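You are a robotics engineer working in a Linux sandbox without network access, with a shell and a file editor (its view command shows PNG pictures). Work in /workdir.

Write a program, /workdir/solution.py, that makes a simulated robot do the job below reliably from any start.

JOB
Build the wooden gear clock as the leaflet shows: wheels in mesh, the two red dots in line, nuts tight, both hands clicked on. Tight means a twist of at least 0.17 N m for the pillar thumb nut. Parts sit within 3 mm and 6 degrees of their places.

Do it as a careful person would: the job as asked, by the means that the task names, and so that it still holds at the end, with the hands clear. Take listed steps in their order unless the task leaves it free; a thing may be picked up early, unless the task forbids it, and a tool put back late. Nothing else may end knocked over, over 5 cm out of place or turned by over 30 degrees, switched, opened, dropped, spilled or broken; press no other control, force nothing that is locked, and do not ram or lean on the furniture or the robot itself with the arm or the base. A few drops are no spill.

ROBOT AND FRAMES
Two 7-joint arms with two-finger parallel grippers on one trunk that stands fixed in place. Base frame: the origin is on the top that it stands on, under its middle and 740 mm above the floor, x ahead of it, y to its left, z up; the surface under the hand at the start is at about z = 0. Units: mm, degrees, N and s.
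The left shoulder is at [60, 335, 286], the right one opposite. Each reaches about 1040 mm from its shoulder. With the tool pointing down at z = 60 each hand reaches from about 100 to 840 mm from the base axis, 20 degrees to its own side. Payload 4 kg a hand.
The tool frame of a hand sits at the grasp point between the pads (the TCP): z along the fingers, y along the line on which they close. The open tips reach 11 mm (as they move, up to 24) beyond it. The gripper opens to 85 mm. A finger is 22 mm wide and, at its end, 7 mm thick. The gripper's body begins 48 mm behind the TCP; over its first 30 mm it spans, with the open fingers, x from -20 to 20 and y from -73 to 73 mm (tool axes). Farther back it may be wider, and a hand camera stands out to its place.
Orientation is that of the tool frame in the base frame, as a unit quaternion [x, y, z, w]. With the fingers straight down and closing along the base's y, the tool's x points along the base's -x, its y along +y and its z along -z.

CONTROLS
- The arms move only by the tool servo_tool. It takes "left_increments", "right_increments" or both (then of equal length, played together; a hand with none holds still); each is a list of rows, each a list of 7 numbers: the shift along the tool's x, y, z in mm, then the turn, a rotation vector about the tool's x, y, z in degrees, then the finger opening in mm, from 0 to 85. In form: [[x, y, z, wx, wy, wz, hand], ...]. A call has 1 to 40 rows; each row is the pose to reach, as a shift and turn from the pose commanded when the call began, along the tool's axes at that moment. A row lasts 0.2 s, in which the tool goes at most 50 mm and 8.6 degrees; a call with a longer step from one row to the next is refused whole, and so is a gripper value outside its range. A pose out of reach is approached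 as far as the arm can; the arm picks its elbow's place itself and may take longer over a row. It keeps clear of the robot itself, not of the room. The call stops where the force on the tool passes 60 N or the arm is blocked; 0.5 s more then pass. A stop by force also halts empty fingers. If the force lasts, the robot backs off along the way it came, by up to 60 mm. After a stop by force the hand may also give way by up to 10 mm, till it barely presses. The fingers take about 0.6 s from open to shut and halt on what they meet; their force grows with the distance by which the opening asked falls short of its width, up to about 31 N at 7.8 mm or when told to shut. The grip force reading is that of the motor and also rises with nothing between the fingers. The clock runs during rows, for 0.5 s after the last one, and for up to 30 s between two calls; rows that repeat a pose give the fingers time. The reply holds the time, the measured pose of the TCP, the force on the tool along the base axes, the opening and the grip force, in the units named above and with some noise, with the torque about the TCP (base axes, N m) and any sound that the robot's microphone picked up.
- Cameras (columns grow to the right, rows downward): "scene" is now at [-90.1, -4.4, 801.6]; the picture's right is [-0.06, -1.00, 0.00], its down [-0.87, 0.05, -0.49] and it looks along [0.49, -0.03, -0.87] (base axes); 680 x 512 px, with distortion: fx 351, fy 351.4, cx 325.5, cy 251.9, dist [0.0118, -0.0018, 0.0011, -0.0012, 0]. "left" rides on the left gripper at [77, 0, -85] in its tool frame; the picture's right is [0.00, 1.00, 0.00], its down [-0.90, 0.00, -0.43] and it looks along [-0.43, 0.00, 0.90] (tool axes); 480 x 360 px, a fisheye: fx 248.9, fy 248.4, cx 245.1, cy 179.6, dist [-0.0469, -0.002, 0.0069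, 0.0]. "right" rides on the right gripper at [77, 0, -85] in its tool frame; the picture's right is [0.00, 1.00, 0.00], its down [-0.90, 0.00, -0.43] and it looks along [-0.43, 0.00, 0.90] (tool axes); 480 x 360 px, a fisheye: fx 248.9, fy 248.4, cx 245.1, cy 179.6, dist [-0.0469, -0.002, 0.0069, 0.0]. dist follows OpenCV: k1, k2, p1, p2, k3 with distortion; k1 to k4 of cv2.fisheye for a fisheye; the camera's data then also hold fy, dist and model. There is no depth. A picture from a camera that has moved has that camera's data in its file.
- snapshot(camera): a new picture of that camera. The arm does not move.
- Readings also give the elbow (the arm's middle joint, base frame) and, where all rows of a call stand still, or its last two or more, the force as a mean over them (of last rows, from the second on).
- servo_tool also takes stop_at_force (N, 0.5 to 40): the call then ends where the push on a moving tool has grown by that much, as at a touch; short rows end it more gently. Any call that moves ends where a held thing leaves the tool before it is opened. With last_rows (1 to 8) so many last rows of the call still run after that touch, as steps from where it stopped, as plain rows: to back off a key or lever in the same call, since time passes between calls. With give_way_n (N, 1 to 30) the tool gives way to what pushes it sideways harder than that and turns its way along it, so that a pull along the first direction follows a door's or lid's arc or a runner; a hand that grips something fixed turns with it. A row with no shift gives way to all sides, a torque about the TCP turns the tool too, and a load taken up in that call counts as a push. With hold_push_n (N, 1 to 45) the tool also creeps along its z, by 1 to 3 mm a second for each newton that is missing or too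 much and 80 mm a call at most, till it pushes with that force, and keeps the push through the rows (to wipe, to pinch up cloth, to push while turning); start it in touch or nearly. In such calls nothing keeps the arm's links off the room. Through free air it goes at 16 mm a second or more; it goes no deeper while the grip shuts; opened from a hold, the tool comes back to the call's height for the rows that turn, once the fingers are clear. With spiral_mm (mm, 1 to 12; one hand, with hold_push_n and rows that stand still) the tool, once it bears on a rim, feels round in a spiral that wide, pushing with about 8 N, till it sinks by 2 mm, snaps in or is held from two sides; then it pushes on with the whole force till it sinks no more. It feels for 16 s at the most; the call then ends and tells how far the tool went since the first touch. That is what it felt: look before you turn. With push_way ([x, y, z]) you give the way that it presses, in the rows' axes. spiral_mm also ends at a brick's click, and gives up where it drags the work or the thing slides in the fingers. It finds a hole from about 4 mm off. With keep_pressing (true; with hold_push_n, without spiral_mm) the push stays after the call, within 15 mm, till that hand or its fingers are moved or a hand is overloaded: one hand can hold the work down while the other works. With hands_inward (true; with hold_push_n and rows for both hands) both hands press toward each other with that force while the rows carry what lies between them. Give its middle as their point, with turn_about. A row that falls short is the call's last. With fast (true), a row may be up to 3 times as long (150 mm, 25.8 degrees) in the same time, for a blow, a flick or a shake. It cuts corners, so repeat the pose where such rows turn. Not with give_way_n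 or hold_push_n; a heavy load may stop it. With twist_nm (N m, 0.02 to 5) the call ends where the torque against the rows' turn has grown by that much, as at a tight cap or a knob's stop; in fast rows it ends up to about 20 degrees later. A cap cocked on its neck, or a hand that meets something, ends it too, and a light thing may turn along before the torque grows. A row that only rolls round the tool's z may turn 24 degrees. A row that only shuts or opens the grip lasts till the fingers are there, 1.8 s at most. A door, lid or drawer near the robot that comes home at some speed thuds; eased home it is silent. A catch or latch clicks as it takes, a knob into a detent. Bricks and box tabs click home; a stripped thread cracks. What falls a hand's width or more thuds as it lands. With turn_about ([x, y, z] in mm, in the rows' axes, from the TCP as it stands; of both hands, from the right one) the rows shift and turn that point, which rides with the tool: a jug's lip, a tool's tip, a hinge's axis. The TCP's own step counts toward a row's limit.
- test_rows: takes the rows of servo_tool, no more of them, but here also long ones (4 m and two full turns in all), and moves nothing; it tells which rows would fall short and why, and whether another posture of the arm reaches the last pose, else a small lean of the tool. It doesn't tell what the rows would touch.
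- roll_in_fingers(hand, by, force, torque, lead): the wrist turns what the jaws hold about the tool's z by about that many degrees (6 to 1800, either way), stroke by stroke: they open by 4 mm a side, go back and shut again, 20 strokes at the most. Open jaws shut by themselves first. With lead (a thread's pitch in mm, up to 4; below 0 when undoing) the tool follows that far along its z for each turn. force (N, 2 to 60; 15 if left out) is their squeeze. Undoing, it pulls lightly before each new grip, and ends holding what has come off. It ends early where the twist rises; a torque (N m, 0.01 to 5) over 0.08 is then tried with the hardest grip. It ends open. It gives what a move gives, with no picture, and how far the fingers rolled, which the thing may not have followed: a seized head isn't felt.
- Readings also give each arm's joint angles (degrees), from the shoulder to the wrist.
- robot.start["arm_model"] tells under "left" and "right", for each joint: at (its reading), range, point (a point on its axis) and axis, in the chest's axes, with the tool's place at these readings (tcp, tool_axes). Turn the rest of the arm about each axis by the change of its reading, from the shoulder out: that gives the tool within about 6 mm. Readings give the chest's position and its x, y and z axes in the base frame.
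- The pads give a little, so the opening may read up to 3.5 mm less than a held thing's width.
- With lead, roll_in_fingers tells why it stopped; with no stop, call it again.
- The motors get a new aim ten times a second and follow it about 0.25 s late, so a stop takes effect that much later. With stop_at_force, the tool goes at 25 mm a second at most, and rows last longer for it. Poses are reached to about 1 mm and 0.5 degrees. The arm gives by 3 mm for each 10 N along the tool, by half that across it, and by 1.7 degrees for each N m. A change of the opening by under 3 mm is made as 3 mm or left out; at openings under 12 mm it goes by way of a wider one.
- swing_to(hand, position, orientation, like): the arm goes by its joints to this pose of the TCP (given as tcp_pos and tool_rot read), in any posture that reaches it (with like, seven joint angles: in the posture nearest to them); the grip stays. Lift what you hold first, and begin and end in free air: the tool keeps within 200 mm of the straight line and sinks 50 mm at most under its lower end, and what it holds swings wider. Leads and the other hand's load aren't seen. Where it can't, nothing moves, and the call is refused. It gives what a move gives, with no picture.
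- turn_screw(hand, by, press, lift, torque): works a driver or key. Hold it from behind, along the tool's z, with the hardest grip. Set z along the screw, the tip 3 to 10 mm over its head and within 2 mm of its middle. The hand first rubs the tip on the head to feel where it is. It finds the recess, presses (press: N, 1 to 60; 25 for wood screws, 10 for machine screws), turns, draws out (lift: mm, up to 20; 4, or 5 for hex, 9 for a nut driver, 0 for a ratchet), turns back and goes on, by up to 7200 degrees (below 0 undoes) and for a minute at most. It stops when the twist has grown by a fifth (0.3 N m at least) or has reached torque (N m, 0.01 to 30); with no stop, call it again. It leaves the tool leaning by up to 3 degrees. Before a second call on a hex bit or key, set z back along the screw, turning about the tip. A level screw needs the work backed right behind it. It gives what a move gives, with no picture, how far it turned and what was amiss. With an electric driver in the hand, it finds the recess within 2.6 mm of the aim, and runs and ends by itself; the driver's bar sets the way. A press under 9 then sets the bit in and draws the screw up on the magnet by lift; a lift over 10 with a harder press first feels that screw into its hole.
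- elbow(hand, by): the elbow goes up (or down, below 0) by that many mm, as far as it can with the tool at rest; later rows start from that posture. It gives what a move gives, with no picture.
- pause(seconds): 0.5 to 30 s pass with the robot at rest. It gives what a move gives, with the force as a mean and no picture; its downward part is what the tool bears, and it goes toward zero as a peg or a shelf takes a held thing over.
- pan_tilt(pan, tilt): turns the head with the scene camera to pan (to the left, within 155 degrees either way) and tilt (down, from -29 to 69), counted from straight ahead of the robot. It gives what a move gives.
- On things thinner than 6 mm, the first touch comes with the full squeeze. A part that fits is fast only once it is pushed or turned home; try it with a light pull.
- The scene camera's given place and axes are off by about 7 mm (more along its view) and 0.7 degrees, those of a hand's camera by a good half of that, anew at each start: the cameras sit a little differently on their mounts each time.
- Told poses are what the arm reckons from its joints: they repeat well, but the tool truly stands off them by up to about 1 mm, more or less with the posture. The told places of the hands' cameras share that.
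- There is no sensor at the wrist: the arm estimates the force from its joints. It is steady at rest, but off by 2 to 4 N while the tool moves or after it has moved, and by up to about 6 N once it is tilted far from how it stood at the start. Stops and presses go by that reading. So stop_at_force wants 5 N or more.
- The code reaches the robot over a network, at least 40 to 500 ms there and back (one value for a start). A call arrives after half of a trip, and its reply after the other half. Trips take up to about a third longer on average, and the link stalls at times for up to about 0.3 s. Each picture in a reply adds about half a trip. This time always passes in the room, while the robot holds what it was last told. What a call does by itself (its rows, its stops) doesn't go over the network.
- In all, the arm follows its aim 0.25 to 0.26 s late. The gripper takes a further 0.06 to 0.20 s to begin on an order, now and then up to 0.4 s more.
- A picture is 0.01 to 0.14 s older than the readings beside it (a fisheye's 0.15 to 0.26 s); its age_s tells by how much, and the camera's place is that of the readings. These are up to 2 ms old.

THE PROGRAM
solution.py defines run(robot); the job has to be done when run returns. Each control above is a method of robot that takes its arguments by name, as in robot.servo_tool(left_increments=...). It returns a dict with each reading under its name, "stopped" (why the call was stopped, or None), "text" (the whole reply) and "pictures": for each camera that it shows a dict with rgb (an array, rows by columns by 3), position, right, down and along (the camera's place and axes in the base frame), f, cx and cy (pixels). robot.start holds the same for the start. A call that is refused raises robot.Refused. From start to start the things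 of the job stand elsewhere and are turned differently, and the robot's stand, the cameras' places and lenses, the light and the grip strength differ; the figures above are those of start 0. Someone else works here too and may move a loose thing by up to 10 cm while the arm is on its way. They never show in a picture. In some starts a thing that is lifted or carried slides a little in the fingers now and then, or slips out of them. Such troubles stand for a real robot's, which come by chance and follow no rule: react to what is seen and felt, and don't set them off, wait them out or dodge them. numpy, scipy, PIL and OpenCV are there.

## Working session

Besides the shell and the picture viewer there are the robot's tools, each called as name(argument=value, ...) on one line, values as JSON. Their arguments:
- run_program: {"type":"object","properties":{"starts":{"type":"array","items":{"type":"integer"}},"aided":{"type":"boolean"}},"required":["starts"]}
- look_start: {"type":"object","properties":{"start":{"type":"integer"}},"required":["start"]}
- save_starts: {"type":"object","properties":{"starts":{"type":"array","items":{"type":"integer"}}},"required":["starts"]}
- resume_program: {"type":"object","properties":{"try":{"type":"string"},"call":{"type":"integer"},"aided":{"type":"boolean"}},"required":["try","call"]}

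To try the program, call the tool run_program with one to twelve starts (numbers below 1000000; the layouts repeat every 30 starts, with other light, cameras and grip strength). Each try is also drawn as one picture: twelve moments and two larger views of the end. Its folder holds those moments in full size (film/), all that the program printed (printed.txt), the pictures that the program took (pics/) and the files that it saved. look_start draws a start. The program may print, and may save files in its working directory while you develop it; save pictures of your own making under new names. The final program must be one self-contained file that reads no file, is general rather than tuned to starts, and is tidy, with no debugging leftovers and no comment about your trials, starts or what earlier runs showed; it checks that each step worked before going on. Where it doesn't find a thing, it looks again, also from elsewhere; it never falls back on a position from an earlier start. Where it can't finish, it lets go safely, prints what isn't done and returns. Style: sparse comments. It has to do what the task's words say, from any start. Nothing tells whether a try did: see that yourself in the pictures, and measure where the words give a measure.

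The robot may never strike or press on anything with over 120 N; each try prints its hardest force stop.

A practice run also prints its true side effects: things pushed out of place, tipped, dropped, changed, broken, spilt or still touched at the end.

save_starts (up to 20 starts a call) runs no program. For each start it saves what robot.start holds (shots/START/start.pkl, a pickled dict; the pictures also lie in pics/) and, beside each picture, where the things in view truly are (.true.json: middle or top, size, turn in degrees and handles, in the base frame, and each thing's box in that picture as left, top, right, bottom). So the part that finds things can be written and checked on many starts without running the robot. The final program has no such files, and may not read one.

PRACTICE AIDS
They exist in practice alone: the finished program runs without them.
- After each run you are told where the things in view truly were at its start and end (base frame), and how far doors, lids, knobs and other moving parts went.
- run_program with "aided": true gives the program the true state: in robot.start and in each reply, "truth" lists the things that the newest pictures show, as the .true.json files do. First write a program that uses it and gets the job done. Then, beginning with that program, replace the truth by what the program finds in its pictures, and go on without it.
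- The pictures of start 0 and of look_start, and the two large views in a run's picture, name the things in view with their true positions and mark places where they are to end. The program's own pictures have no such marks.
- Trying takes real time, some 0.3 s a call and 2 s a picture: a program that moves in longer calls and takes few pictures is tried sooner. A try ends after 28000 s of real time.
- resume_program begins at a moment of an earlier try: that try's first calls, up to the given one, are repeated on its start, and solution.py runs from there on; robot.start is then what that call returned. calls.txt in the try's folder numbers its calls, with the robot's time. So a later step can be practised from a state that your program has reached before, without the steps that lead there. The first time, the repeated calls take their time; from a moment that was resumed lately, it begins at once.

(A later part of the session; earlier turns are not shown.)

View /workdir/runs/018_start35/film.png

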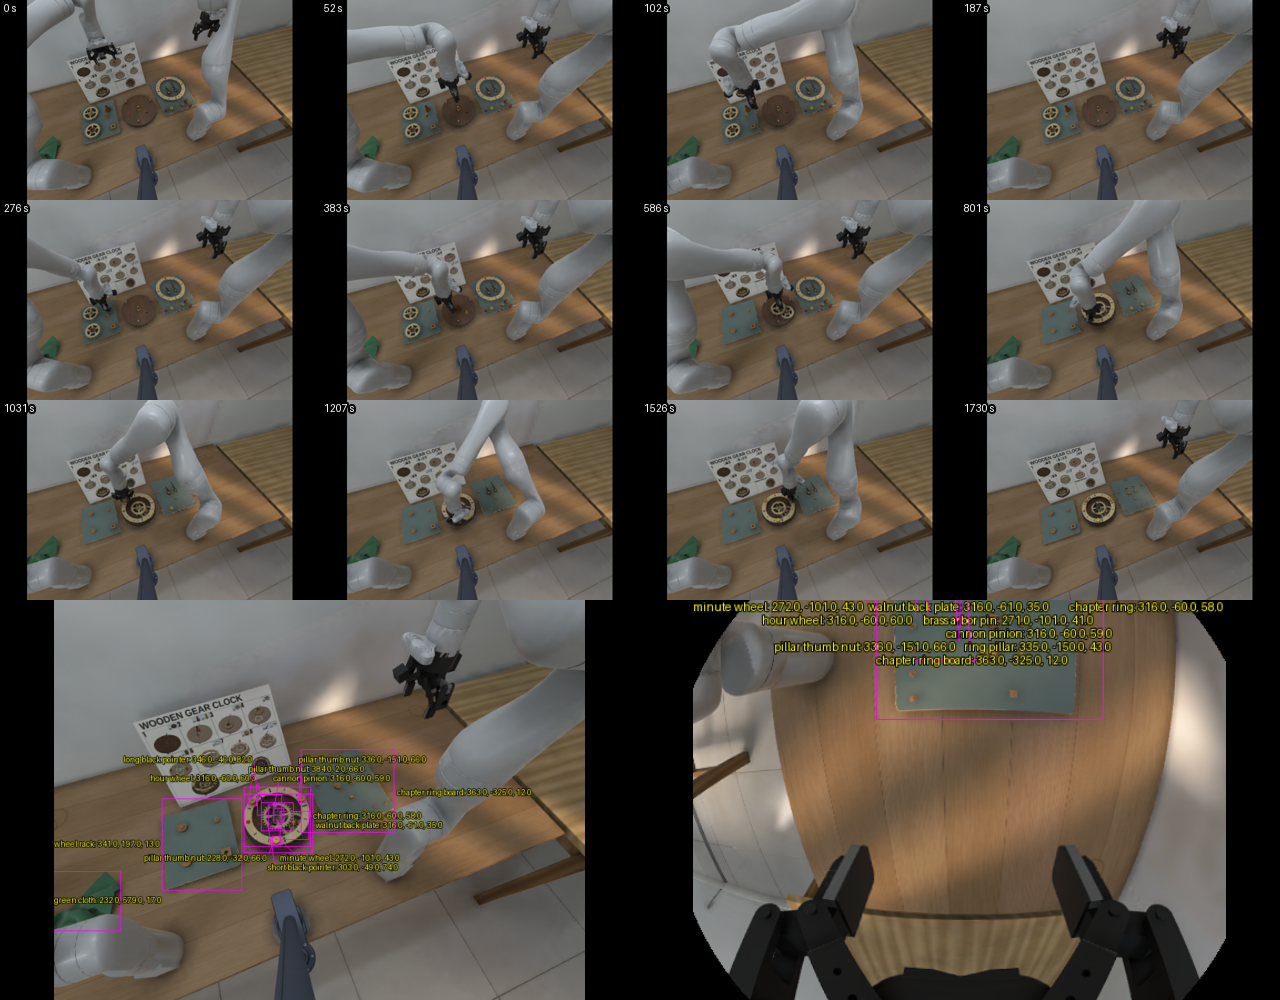

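```bash
cd /workdir; ls; ls runs | tail -20; wc -l dev/*.py; cat dev/task.py
```

```text
dev
layouts.txt
pics
runs
shots
solution.py
start0
v
011_start0
012_start0
013_start0
014_start0
015_start1
015_start15
015_start20
015_start25
015_start4
015_start5
016_start13
016_start24
017_start30
017_start34
018_start31
018_start33
018_start35
018_start40
018_start50
018_start60
    42 dev/ba.py
    73 dev/base.py
   121 dev/dbg.py
     7 dev/e1.py
    17 dev/e10.py
    34 dev/e11.py
    33 dev/e12.py
    38 dev/e2.py
    33 dev/e3.py
    38 dev/e4.py
    20 dev/e5.py
    13 dev/e6.py
     9 dev/e7.py
    14 dev/e8.py
     9 dev/e9.py
     4 dev/ed.py
    48 dev/geo.py
   114 dev/grips.py
    51 dev/head.py
    22 dev/mk.py
   213 dev/motion.py
    56 dev/off.py
    24 dev/pp.py
   218 dev/shapes.py
    12 dev/sheet.py
     7 dev/shown.py
    15 dev/t1.py
    20 dev/t10.py
    22 dev/t2.py
    28 dev/t3.py
    15 dev/t4.py
    34 dev/t5.py
    15 dev/t6.py
    34 dev/t7.py
    16 dev/t8.py
    13 dev/t9.py
   525 dev/task.py
    62 dev/tl.py
   349 dev/vision.py
  2418 total


# ---------------------------------------------------------------- the job

@dataclass(eq=False)
class Seat:
    """Where a part belongs, in the frame of the plate."""
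    shape: Shape
    pos: np.ndarray
    entry: float         # the height of its foot as it meets what it slides onto
    spin: float = 0.
    period: float = 0.   # the turn after which it fits again; 0 if it fits anyhow
    mate: Shape = None   # the pinion that it has to mesh with


CENTRE = np.zeros(3)
SEATS = [Seat(CANNON, at_height(CENTRE, 33), 67),
         Seat(PIN, at_height(HOLE, 23), 31),
         Seat(MINUTE_WHEEL, at_height(HOLE, 33), 58.5, period=360 / 30, mate=CANNON),
         Seat(HOUR_WHEEL, at_height(CENTRE, 42), 85, period=360 / 32, mate=PINION),
         *[Seat(PILLAR, at_height(stud, 31), 70) for stud in STUDS],
         Seat(RING, at_height(CENTRE, 55), 70, period=360),
         *[Seat(NUT, at_height(stud, 66.5), 70) for stud in STUDS],
         Seat(SHORT_HAND, at_height(CENTRE, 71.5), 77, spin=55, period=360),
         Seat(LONG_HAND, at_height(CENTRE, 79), 85, spin=-60, period=360)]
NUT_HOME = 61.
TIGHT = .25
SPARE = 10.
PROBES = [np.zeros(3), np.zeros(3)] + [heading(angle) * reach for reach, count in ((1., 4), (1.9, 8))
                                       for angle in np.arange(count) * 360 / count]


def overlap(a, b):
    return a.holds(b.middle) or b.holds(a.middle) or (a.shape is b.shape and apart(a.middle, b.middle) < 1.5 * a.shape.radius)


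def peek_place(pose, height):
    """From here the camera sees past the held part onto its seat."""
    return at_height(pose.pos + heading(pose.yaw) * 65, height)


class Job:
    def __init__(self, robot):
        self.robot = robot
        self.hands = Hand(robot, 'left'), Hand(robot, 'right')
        self.plate = None
        self.levels = {}
        self.todo = list(SEATS)
        self.built = []
        self.loose = []
        self.last_seen = None
        self.failed_grips = []
        self.way_back = None

    @property
    def clock(self):
        """The plate with all that has been put on it."""
        return replace(self.plate, shape=joined(self.built))

    def goal(self, seat):
        return upright(seat.shape, self.plate.point(seat.pos), self.plate.spin + seat.spin)

    def others(self, part):
        return [self.clock] + [other for other in self.loose
                               if apart(other.pos, part.pos) < 180 and other is not part and not overlap(other, part)]

    def use(self, hand):
        for other in self.hands:
            if other is not hand:
                other.park()
        if hand.side in self.levels:
            self.plate = replace(self.plate, pos=at_height(self.plate.pos, self.levels[hand.side]))

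    # ------------------------------------------------------------ finding things

    def sweep(self, hand, x=300., distance=310., ys=(430, 290, 150, 10, -130)):
        self.use(hand)
        pictures = []
        for y in ys:
            try:
                pictures.append(hand.view(np.array([x, hand.sign * y, 20.]), distance, 0, hand.sign * 90))
            except Trouble:
                continue
        return pictures

    def find_plate(self, hand, pictures=(), held=None):
        for x in (300., 200., 400., None):
            others = [held.carried(*pictures[-1].tool[:2])] if held and pictures else []
            found = standing(joined(self.built), pictures, others) if pictures else []
            log('plate?', [(p.pos, p.spin, p.score) for p in found[:2]])  #DBG
            if found and max(p.score for p in found) > SURE:
                plate = max(found, key=lambda p: p.score)
                level = self.levels.get(hand.side, plate.pos[2])
                self.plate = upright(PLATE, at_height(plate.pos, level), plate.spin)
                return
            pictures = self.sweep(hand, x, ys=(150, 10, -130)) if x else ()
        raise Trouble('the back plate is not to be seen')

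    def calibrate(self, hand):
        """Sweeps this side of the table and learns how the camera sits on the hand."""
        for attempt in range(3):
            pictures = self.sweep(hand)
            for picture in pictures:
                hand.mount = np.zeros(6)
                score = seat_camera(picture)
                log('pads', score, hand.mount)  #DBG
                if score > .65:
                    break
            self.find_plate(hand, pictures)
            top = self.plate.point(PLATE_TOP * UP)
            views = [hand.view(top, 215, 12, bearing(top - hand.shoulder) + hand.sign * way, lean)
                     for way, lean in ((130, 0), (220, 0), (130, 10), (45, -20))]
            views += nearest_views(pictures, top, 2)
            plate = refine(self.plate, views, [5, 5, 5, .3, .3, 3], reaches=(7, 5, 3, 2, 1.5, 1.5), mount_slack=MOUNT_SLACK)
            scores = [match(plate, [view])[0] for view in views]
            log('calibrated', hand.side, hand.mount, plate.pos, plate.spin, plate.tilt, scores, err(plate))  #DBG
            if min(scores) > SURE:
                self.plate = upright(PLATE, plate.pos, plate.spin)
                self.levels[hand.side] = plate.pos[2]
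                return pictures
        raise Trouble(f'the {hand.side} camera does not agree with the arm')

    def lacking(self, shape, least=0.):
        return sum(seat.shape is shape for seat in self.todo) - sum(p.shape is shape and p.score > least for p in self.loose)

    def take_stock(self, sweeps, shapes):
        """Adds what the pictures show of these shapes to the loose parts; gives the less likely finds."""
        found = list(self.loose)
        for search in (standing, fallen):
            others = [self.clock] + [part for part in self.loose if part.score > .5]
            for shape in shapes:
                if search is standing or self.lacking(shape, .5) > 0:
                    found += [part for pictures in sweeps if pictures for part in search(shape, pictures, others)]
            self.loose, spare = [], []
            for part in sorted(found, key=lambda p: -p.score):
                if part.score > .25 and not any(overlap(part, other) for other in [self.clock, *self.loose, *spare]):
                    (self.loose if self.lacking(part.shape) > 0 else spare).append(part)
        for part in [p for p in self.loose + spare[:4] if p.shape in shapes]: log('   stock' if part in self.loose else '   spare', part.shape.name, part.middle, part.tilt, part.score, err(part))  #DBG
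        return spare

    def survey(self):
        for hand in self.hands:
            hand.park()
        sweeps = [self.calibrate(hand) for hand in self.hands]
        self.take_stock(sweeps, list(dict.fromkeys(seat.shape for seat in self.todo)))

    def guesses(self, shape):
        """Places where a part of this shape may be, looking further and further for it."""
        def known():
            return sorted((part for part in self.loose if part.shape is shape), key=lambda part: -part.score)

        def seen_in(pictures):
            spare = self.take_stock([pictures], [shape])
            return known() + [part for part in spare if part.shape is shape][:1]

        yield from known()
        spot = at_height(self.plate.pos if self.last_seen is None else self.last_seen, 20)
        hands = sorted(self.hands, key=lambda hand: apart(spot, hand.shoulder))
        self.use(hands[0])
        yield from seen_in([hands[0].view(spot, 250, slant) for slant in (-5, 22)])
        for x, distance, ys in ((300., 310., (430, 290, 150, 10)), (170., 230., (520, 410, 300, 190, 80, -30)),
                                (400., 230., (520, 410, 300, 190, 80, -30))):
            for hand in hands:
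                yield from seen_in(self.sweep(hand, x, distance, ys))

    def inspect(self, hand, guess):
        """The part as two close pictures show it."""
        self.use(hand)
        big = guess.shape.radius > 60
        pictures = [hand.view(guess.middle, 260 if big else 180, slant) for slant in ((4, 18) if big else (-3, 27))]
        others = self.others(guess)
        if is_upright(guess):
            level = upright(guess.shape, guess.middle - UP * guess.shape.height / 2, guess.spin)
            level = replace(slide(core(level), pictures, 10.5, 1.5, others, np.eye(3)), shape=guess.shape)
            part = settle(level, pictures, others, (3, 3, 4, 0, 0, 2), reach=2)
            leaning = rated(refine(part, pictures, (3, 3, 4, 10, 10, 2), others, reaches=(4, 3, 2, 1.5)), pictures, others)
            log('   leaning', leaning.tilt, leaning.score, part.score)  #DBG
            if leaning.tilt > 3 and leaning.score > part.score + .04:
                part = leaning
        else:
            part = lying(guess.shape, pictures, guess.middle, pictures[0].eye, others)
        log('inspected', hand.side, part.shape.name, part.pos, part.tilt, part.spin, part.score, err(part))  #DBG
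        for picture in pictures: show('inspect', picture, [part], others, prior=guess)  #DBG
        return part, pictures[0]

    def find(self, seat):
        for guess in self.guesses(seat.shape):
            hand = min(self.hands, key=lambda hand: self.effort(hand, guess, seat))
            part, picture = self.inspect(hand, guess)
            self.loose = [other for other in self.loose if other is not guess]
            if part.score > SURE:
                self.last_seen = part.middle
                return hand, part, picture
            self.last_seen = guess.middle if guess.score > SURE else self.last_seen
        raise Trouble('it is not to be seen')

    # ------------------------------------------------------------ planning

    def room(self, pose, width, parts):
        return clearance(pose, width + SPARE, parts, self.plate.pos[0] + 170)

    def carrying_height(self, held):
        return max(SAFE_HEIGHT, 100 + math.hypot(held.pos[0], held.pos[2]))

    def placings(self, hand, held, seat):
        """Tool poses that seat the held part, those that need little turning first."""
        goal, clock = self.goal(seat), self.clock
        for swing in [0] if seat.period == 360 else sorted(range(-180, 180, 15), key=abs):
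            pose = pose_for(held, goal, hand.yaw + swing, seat.period)
            pose.yaw = hand.turned_for(pose.pos, pose.yaw)
            places = pose.pos, peek_place(pose, self.carrying_height(held))
            if all(hand.reaches(place, pose.yaw + play, pose.pitch) for place in places for play in (-8, 8)):
                if self.room(pose, seat.shape.grip[0], [clock]) > 2:
                    yield pose

    def grips(self, hand, part, seat, picture=None):
        """The best few (cost, part, pose) with which this hand can both take the part and seat it."""
        width, others, plans = part.shape.grip[0], self.others(part), []
        ways = [(cost, twin, pose) for twin in either_way_up(part) for cost, pose in grips_on(twin)]
        for cost, twin, pose in sorted(ways, key=lambda way: way[0]):
            if len(plans) >= (40 if picture else 1):
                break
            pose.yaw = hand.turned_for(pose.pos, pose.yaw)
            if not all(hand.reaches(pose.pos + UP * lift, pose.yaw, pose.pitch) for lift in (0, 50)):
                continue
            room = self.room(pose, width, others)
            if room < 1 or not any(self.placings(hand, in_grip(twin, pose.pos, pose.axes), seat)):
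                continue
            cost += abs(pose.yaw - hand.yaw) / 25 + 3 * max(0., 5 - room)
            cost += sum(40 for side, yaw in self.failed_grips if side == hand.side and abs(wrap(yaw - pose.yaw, 180)) < 25)
            plans.append((cost + (40 * clutter(twin, pose, width + SPARE, picture) if picture else 0), twin, pose))
        return sorted(plans, key=lambda plan: plan[0])

    def effort(self, hand, part, seat):
        plans = self.grips(hand, part, seat)
        refusals = sum(side == hand.side for side, _ in self.failed_grips)
        return (plans[0][0] if plans else 500) + apart(part.pos, hand.shoulder) / 12 + 15 * refusals

    # ------------------------------------------------------------ taking and seating

    def take(self, hand, part, seat, picture):
        """Grips and lifts the part; gives it in the tool frame."""
        width = part.shape.grip[0]
        plans = self.grips(hand, part, seat, picture)
        for cost, part, pose in plans:
            if hand.can_travel(pose.pos, pose.yaw, pose.pitch, SAFE_HEIGHT):
                break
        else:
            self.loose.append(part)
            self.failed_grips += [(hand.side, 0.), (hand.side, 90.)]
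            raise Trouble(f'the {hand.side} hand cannot get at it')
        log('grip', hand.side, len(plans), cost, pose.pos, pose.yaw, pose.pitch)  #DBG
        hand.travel(pose.pos + 35 * UP, pose.yaw, pose.pitch, SAFE_HEIGHT, gap=width + SPARE)
        pictures, others = [hand.look()], self.others(part)
        seen = rated(refine(slide(part, pictures, 2, 1, others), pictures, (1.5, 1.5, .3, 0, 0, 1), others), pictures, others)
        log('hover', seen.pos - part.pos, seen.score, err(seen)); show('hover', pictures[0], [seen], others)  #DBG
        if seen.score < .3:
            raise Trouble('it is no longer where it was')
        pose.pos = pose.pos + (seen.pos - part.pos) * [1, 1, 0]
        hand.line(pose.pos, pose.axes, step=4, stop_at_force=8)
        if hand.stopped and hand.pos[2] > pose.pos[2] + 4:
            self.failed_grips.append((hand.side, pose.yaw))
            raise Trouble('the fingers came down on something')
        hand.set_gap(max(0., width - 9))
        log('closed', hand.gap, hand.pos - pose.pos, hand.force)  #DBG
        if abs(hand.gap - width) > 3.5:
            self.failed_grips.append((hand.side, pose.yaw))
            raise Trouble('the fingers did not close on it')
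        hand.load, self.way_back = hand.gap, pose
        held = in_grip(seen, hand.pos, hand.axes)
        hand.shift(UP * 25, step=5)
        return held

    def in_hand(self, hand, held, picture):
        """The held part as the picture shows it, for it may have slid or swung between the pads."""
        pictures, axes = [picture], hand.axes
        part = held.carried(hand.pos, axes)
        if 0 < part.shape.period < 360:
            part = spun(part, pictures)
        wide = part.shape.radius > 40
        fit = refine(part, pictures, (.5, .3, .3, wide, wide, 3), frame=axes, reaches=(4, 3, 2, 1.5))
        slid = [slide(part.moved(0, axes[:, 1] * lean), pictures, 8, 1, ways=axes.T[::2]) for lean in range(-20, 21, 5)]
        slid = refine(max(slid, key=lambda p: p.score), pictures, (3, .3, 3, wide, 6, 3), frame=axes, reaches=(4, 3, 2, 1.5))
        log('in hand', held.pos, (fit.pos - part.pos) @ axes, turn_vector(fit.axes @ part.axes.T) @ axes, fit.score, '| slid', (slid.pos - part.pos) @ axes, turn_vector(slid.axes @ part.axes.T) @ axes, slid.score, err(fit))  #DBG
        if slid.score > fit.score + .1:
            fit = slid
        show('held', picture, [fit], prior=part)  #DBG
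        return fit.within(hand.pos, axes)

    def track_plate(self, picture, seat, others=()):
        """Fits the whole clock to the picture and then the edges round the seat; False if it is not there."""
        clock, pictures = self.clock, [picture]
        clock = refine(slide(clock, pictures, 5, 1, others), pictures, (3, 3, 0, 0, 0, 2), others, reaches=(5, 3, 2, 1.5))
        log('plate', clock.pos - self.plate.pos, wrap(clock.spin - self.plate.spin), clock.score, err(clock))  #DBG
        if clock.score < .3:
            return False
        if seat.shape is not RING:
            near = refine(replace(clock, shape=around(clock.shape, seat.pos)), pictures, (.7, .7, 0, 0, 0, 0), others, reaches=(2, 1.5))
            log('   near', near.pos - clock.pos, near.score); show('seat', picture, [near], others, near.point(at_height(seat.pos, seat.entry)))  #DBG
            clock = near if near.score > .3 else clock
        else: show('seat', picture, [clock], others)  #DBG
        self.plate = replace(clock, shape=PLATE)
        return True

    def align(self, hand, held, seat):
        """Brings the held part just over its seat; gives the part and the pose that seats it."""
        for attempt in range(3):
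            height = self.carrying_height(held)
            for pose in self.placings(hand, held, seat):
                if all(hand.can_travel(p, pose.yaw, pose.pitch, height) for p in (peek_place(pose, height), pose.pos)):
                    break
            else:
                raise Trouble('it cannot be seated as it lies in the fingers')
            hand.travel(peek_place(pose, height), pose.yaw, pose.pitch, height)
            picture = hand.look()
            held = self.in_hand(hand, held, picture)
            if not self.track_plate(picture, seat, [held.carried(hand.pos, hand.axes)]):
                self.find_plate(hand, [picture], held)
                continue
            pose = pose_for(held, self.goal(seat), pose.yaw, seat.period)
            if not hand.reaches(pose.pos, pose.yaw, pose.pitch):
                continue
            over = pose.pos + UP * (seat.entry + 4 - seat.pos[2])
            hand.line(at_height(over, max(over[2], height)), pose.axes)
            hand.line(over, pose.axes, step=10)
            picture = hand.look()
            held = self.in_hand(hand, held, picture)
            plate = self.plate
            if self.track_plate(picture, seat, [held.carried(hand.pos, hand.axes)]) and apart(plate.pos, self.plate.pos) < 3:
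                self.plate = self.plate if seat.shape is RING else plate
                return held, pose_for(held, self.goal(seat), pose.yaw, seat.period)
        raise Trouble('its seat cannot be made out')

    def lower(self, hand, held, seat):
        """Down until the part meets something; gives the height of its foot on the plate's scale."""
        def foot():
            return held.carried(hand.pos, hand.axes).pos[2] - self.plate.pos[2]

        hand.shift(UP * (seat.pos[2] - 2.5 - foot()), step=1.3, stop_at_force=6)
        log('lowered', foot(), (held.carried(hand.pos, hand.axes).pos - self.goal(seat).pos), hand.force, bool(hand.stopped))  #DBG
        return foot()

    def insert(self, hand, held, seat):
        for index, probe in enumerate(PROBES):
            if index in (0, 1, 6):
                held, pose = self.align(hand, held, seat)
            hand.line(pose.pos + turn(UP * pose.yaw) @ probe + UP * (seat.entry + 3 - seat.pos[2]), pose.axes, step=5)
            foot = self.lower(hand, held, seat)
            if foot < seat.entry - 1.6:
                break
            hand.shift(UP * 4, step=5)
        else:
            raise Trouble('it does not go onto its seat')
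        for wiggle in (.4, -.8, .2, .4):
            if foot < seat.pos[2] + 1.8 or seat.period == 360:
                break
            hand.shift(UP * .8)
            hand.turn_about(self.goal(seat).pos, wiggle * (seat.period or 15))
            foot = self.lower(hand, held, seat)
        return held

    def let_go(self, hand):
        """Opens the fingers a little and draws them up."""
        if hand.opening < hand.gap + 3:
            hand.set_gap(min(85., hand.gap + SPARE))
        if hand.pos[2] < SAFE_HEIGHT + 8:
            hand.line(at_height(hand.aim[0], SAFE_HEIGHT + 12), step=12)

    def put_back(self, hand):
        """Sets a held part down where it was taken from."""
        if hand.load:
            pose = self.way_back
            hand.travel(pose.pos + 20 * UP, pose.yaw, pose.pitch, SAFE_HEIGHT + 30)
            hand.line(pose.pos - 3 * UP, step=1.5, stop_at_force=6)
        self.let_go(hand)

    def seated(self, hand, seat, slant=30):
        """The part as a picture shows it on its seat, or None."""
        goal = self.goal(seat)
        picture = hand.view(goal.middle, 240 if seat.shape is RING else 150, 12 if seat.shape is RING else slant)
        if not self.track_plate(picture, replace(seat, shape=RING), [goal]):
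            self.find_plate(hand, [picture])
        goal, others = self.goal(seat), [replace(self.clock, shape=joined([p for p in self.built if apart(p.pos, seat.pos) > 1]))]
        rise = (seat.entry - seat.pos[2]) / 2
        part = slide(core(goal).moved(UP * rise), [picture], rise + 7, .5, ways=UP[None])
        part = replace(part, shape=seat.shape)
        if seat.shape.period:
            part = spun(part, [picture])
        part = rated(refine(part, [picture], (.3, .3, 2, 0, 0, 2)), [picture])
        log('seated?', part.pos - goal.pos, wrap(part.spin - goal.spin), part.score, err(part)); show('seated', picture, [part])  #DBG
        return part if part.score > .3 else None

    def set_mesh(self, seat):
        """Chooses the wheel's turn so that its teeth drop between those of the pinion."""
        hand = self.hands[0] if self.hands[1].parked else self.hands[1]
        below = next(part for part in self.built if part.shape.drums is seat.mate.drums)
        pinion = replace(below, shape=seat.mate).carried(self.plate.pos, self.plate.axes)
        pictures = [hand.view(pinion.middle, 160, 8)]
        pinion = refine(slide(below.carried(self.plate.pos, self.plate.axes), pictures, 4, 1), pictures, (2, 2, 0, 0, 0, 0))
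        pinion = refine(spun(replace(pinion, shape=seat.mate), pictures), pictures, (.3, .3, 0, 0, 0, 3))
        log('mate', pinion.spin, pinion.score); show('mate', pictures[0], [pinion])  #DBG
        toward = bearing(seat.pos - below.pos)
        phase = (toward + self.plate.spin - pinion.spin) / seat.mate.period
        seat.spin = toward + 180 - (.5 - phase) * seat.period

    # ------------------------------------------------------------ fastening

    def screw_down(self, hand, seat, nut):
        width = NUT.grip[0]
        pos = nut.pos + UP * (2.5 + tip_reach(width))
        hand = hand if hand.reaches(pos, hand.turned_for(pos, hand.yaw), 0) or np.linalg.norm(hand.wrist(pos, 0, 0)) > REACH[0] else self.hands[hand is self.hands[0]]
        self.use(hand)
        yaw = bearing(pos - hand.shoulder) + hand.sign * 180 + 135
        hand.travel(at_height(pos + heading(yaw) * 65, SAFE_HEIGHT), yaw, 0, SAFE_HEIGHT, gap=width + SPARE)
        pictures = [hand.look()]
        nut = refine(slide(nut, pictures, 4, 1), pictures, (2, 2, 0, 0, 0, 0))
        log('nut', nut.pos, nut.score, err(nut)); show('nut', pictures[0], [nut])  #DBG
        pos = at_height(nut.pos, pos[2])
        hand.line(at_height(pos, SAFE_HEIGHT))
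        hand.line(pos, step=4, stop_at_force=8)
        strokes = int((nut.pos[2] - self.plate.pos[2] - NUT_HOME - .2) / .75)
        for stroke in range(min(strokes, 7)):
            hand.set_gap(width - 9)
            hand.shift(-.75 * UP)
            hand.roll(270, twist_nm=.12)
            tight = hand.stopped
            log('stroke', stroke, hand.gap, hand.pos - pos, hand.force, hand.stopped, hand.joints[6], nut_truth(self.robot, hand))  #DBG
            hand.set_gap(width + SPARE)
            if tight:
                break
            hand.roll(-270)
        for attempt in range(8):
            hand.take_over(self.robot.roll_in_fingers(hand=hand.side, by=360, force=15, torque=TIGHT, lead=1.))
            hand.opening = hand.gap
            log('rolled', hand.pos - pos, hand.gap, hand.stopped, nut_truth(self.robot, hand))  #DBG
            if hand.stopped:
                break
        tight = 'twist' in (hand.stopped or '')
        hand.set_gap(width + SPARE)
        self.let_go(hand)
        nut = self.seated(hand, seat)
        if not (tight and nut and nut.pos[2] - self.plate.pos[2] < NUT_HOME + 1.8):
            raise Trouble('it has not screwed down tight')
        return nut

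    def click_on(self, hand, seat, part):
        gap = 2 * seat.shape.rims[1][0] + 2.5
        pos = at_height(self.goal(seat).pos, part.pos[2] + seat.shape.height + tip_reach(gap))
        hand.travel(pos + 12 * UP, hand.yaw, 0, SAFE_HEIGHT, gap=gap)
        hand.shift(-9 * UP, step=3, stop_at_force=8)
        for force in (14, 24, 38):
            hand.shift(-UP * (6 + .35 * force), step=1, stop_at_force=force)
            log('pressed', force, hand.pos - pos, hand.force, hand.stopped, hand.sounds)  #DBG
            hand.line(at_height(hand.aim[0], pos[2] + 2))
            if hand.clicked:
                break
        self.let_go(hand)
        if not hand.clicked:
            raise Trouble('it has not clicked on')

    # ------------------------------------------------------------ the steps

    def attempt(self, seat):
        if seat.mate:
            self.set_mesh(seat)
        hand, part, picture = self.find(seat)
        try:
            held = self.take(hand, part, seat, picture)
            hand.sounds.clear()
            self.insert(hand, held, seat)
        except Trouble:
            self.last_seen = self.last_seen if hand.load else hand.pos
            self.put_back(hand)
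            raise
        self.let_go(hand)
        self.last_seen = self.goal(seat).pos
        part = self.seated(hand, seat)
        if not part:
            raise Trouble('it has not stayed on its seat')
        if part.pos[2] > self.goal(seat).pos[2] + (6 if seat.shape in (SHORT_HAND, LONG_HAND) else 2.5):
            self.loose.append(part)
            raise Trouble('it has not gone all the way down')
        if seat.shape is NUT:
            self.screw_down(hand, seat, part)
        elif seat.shape in (SHORT_HAND, LONG_HAND) and not hand.clicked:
            self.click_on(hand, seat, part)
        self.built.append(upright(seat.shape, at_height(seat.pos, NUT_HOME) if seat.shape is NUT else seat.pos, part.spin - self.plate.spin))

    def build(self):
        while self.todo:
            seat, self.failed_grips, self.last_seen = self.todo[0], [], None
            checkpoint(self)  #DBG
            for attempt in range(5, -1, -1):
                try:
                    self.attempt(seat)
                    break
                except Trouble as trouble:
                    log('TROUBLE', seat.shape.name, trouble)  #DBG
                    if not attempt or attempt <= 6 - MAX_TRIES:  #DBG
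                        raise Trouble(f'{seat.shape.name}: {trouble}')  #DBG
                    if not attempt:
                        raise Trouble(f'{seat.shape.name}: {trouble}')
            log('DONE', seat.shape.name)  #DBG
            self.todo.pop(0)


def run(robot):
    robot = Spy(robot)  #DBG
    job = Job(robot)
    try:
        if not restore(job):  #DBG
            job.survey()
        job.build()
    except (Trouble, robot.Refused) as trouble:
        print(f'Stopped at {trouble}.')
    for hand in job.hands:
        try:
            job.put_back(hand)
            hand.park()
        except (Trouble, robot.Refused) as trouble:
            print(f'Could not move clear: {trouble}.')
    if job.todo:
        print('Not fitted:', ', '.join(seat.shape.name for seat in job.todo) + '.')
    else:
        print('The clock is built.')
```

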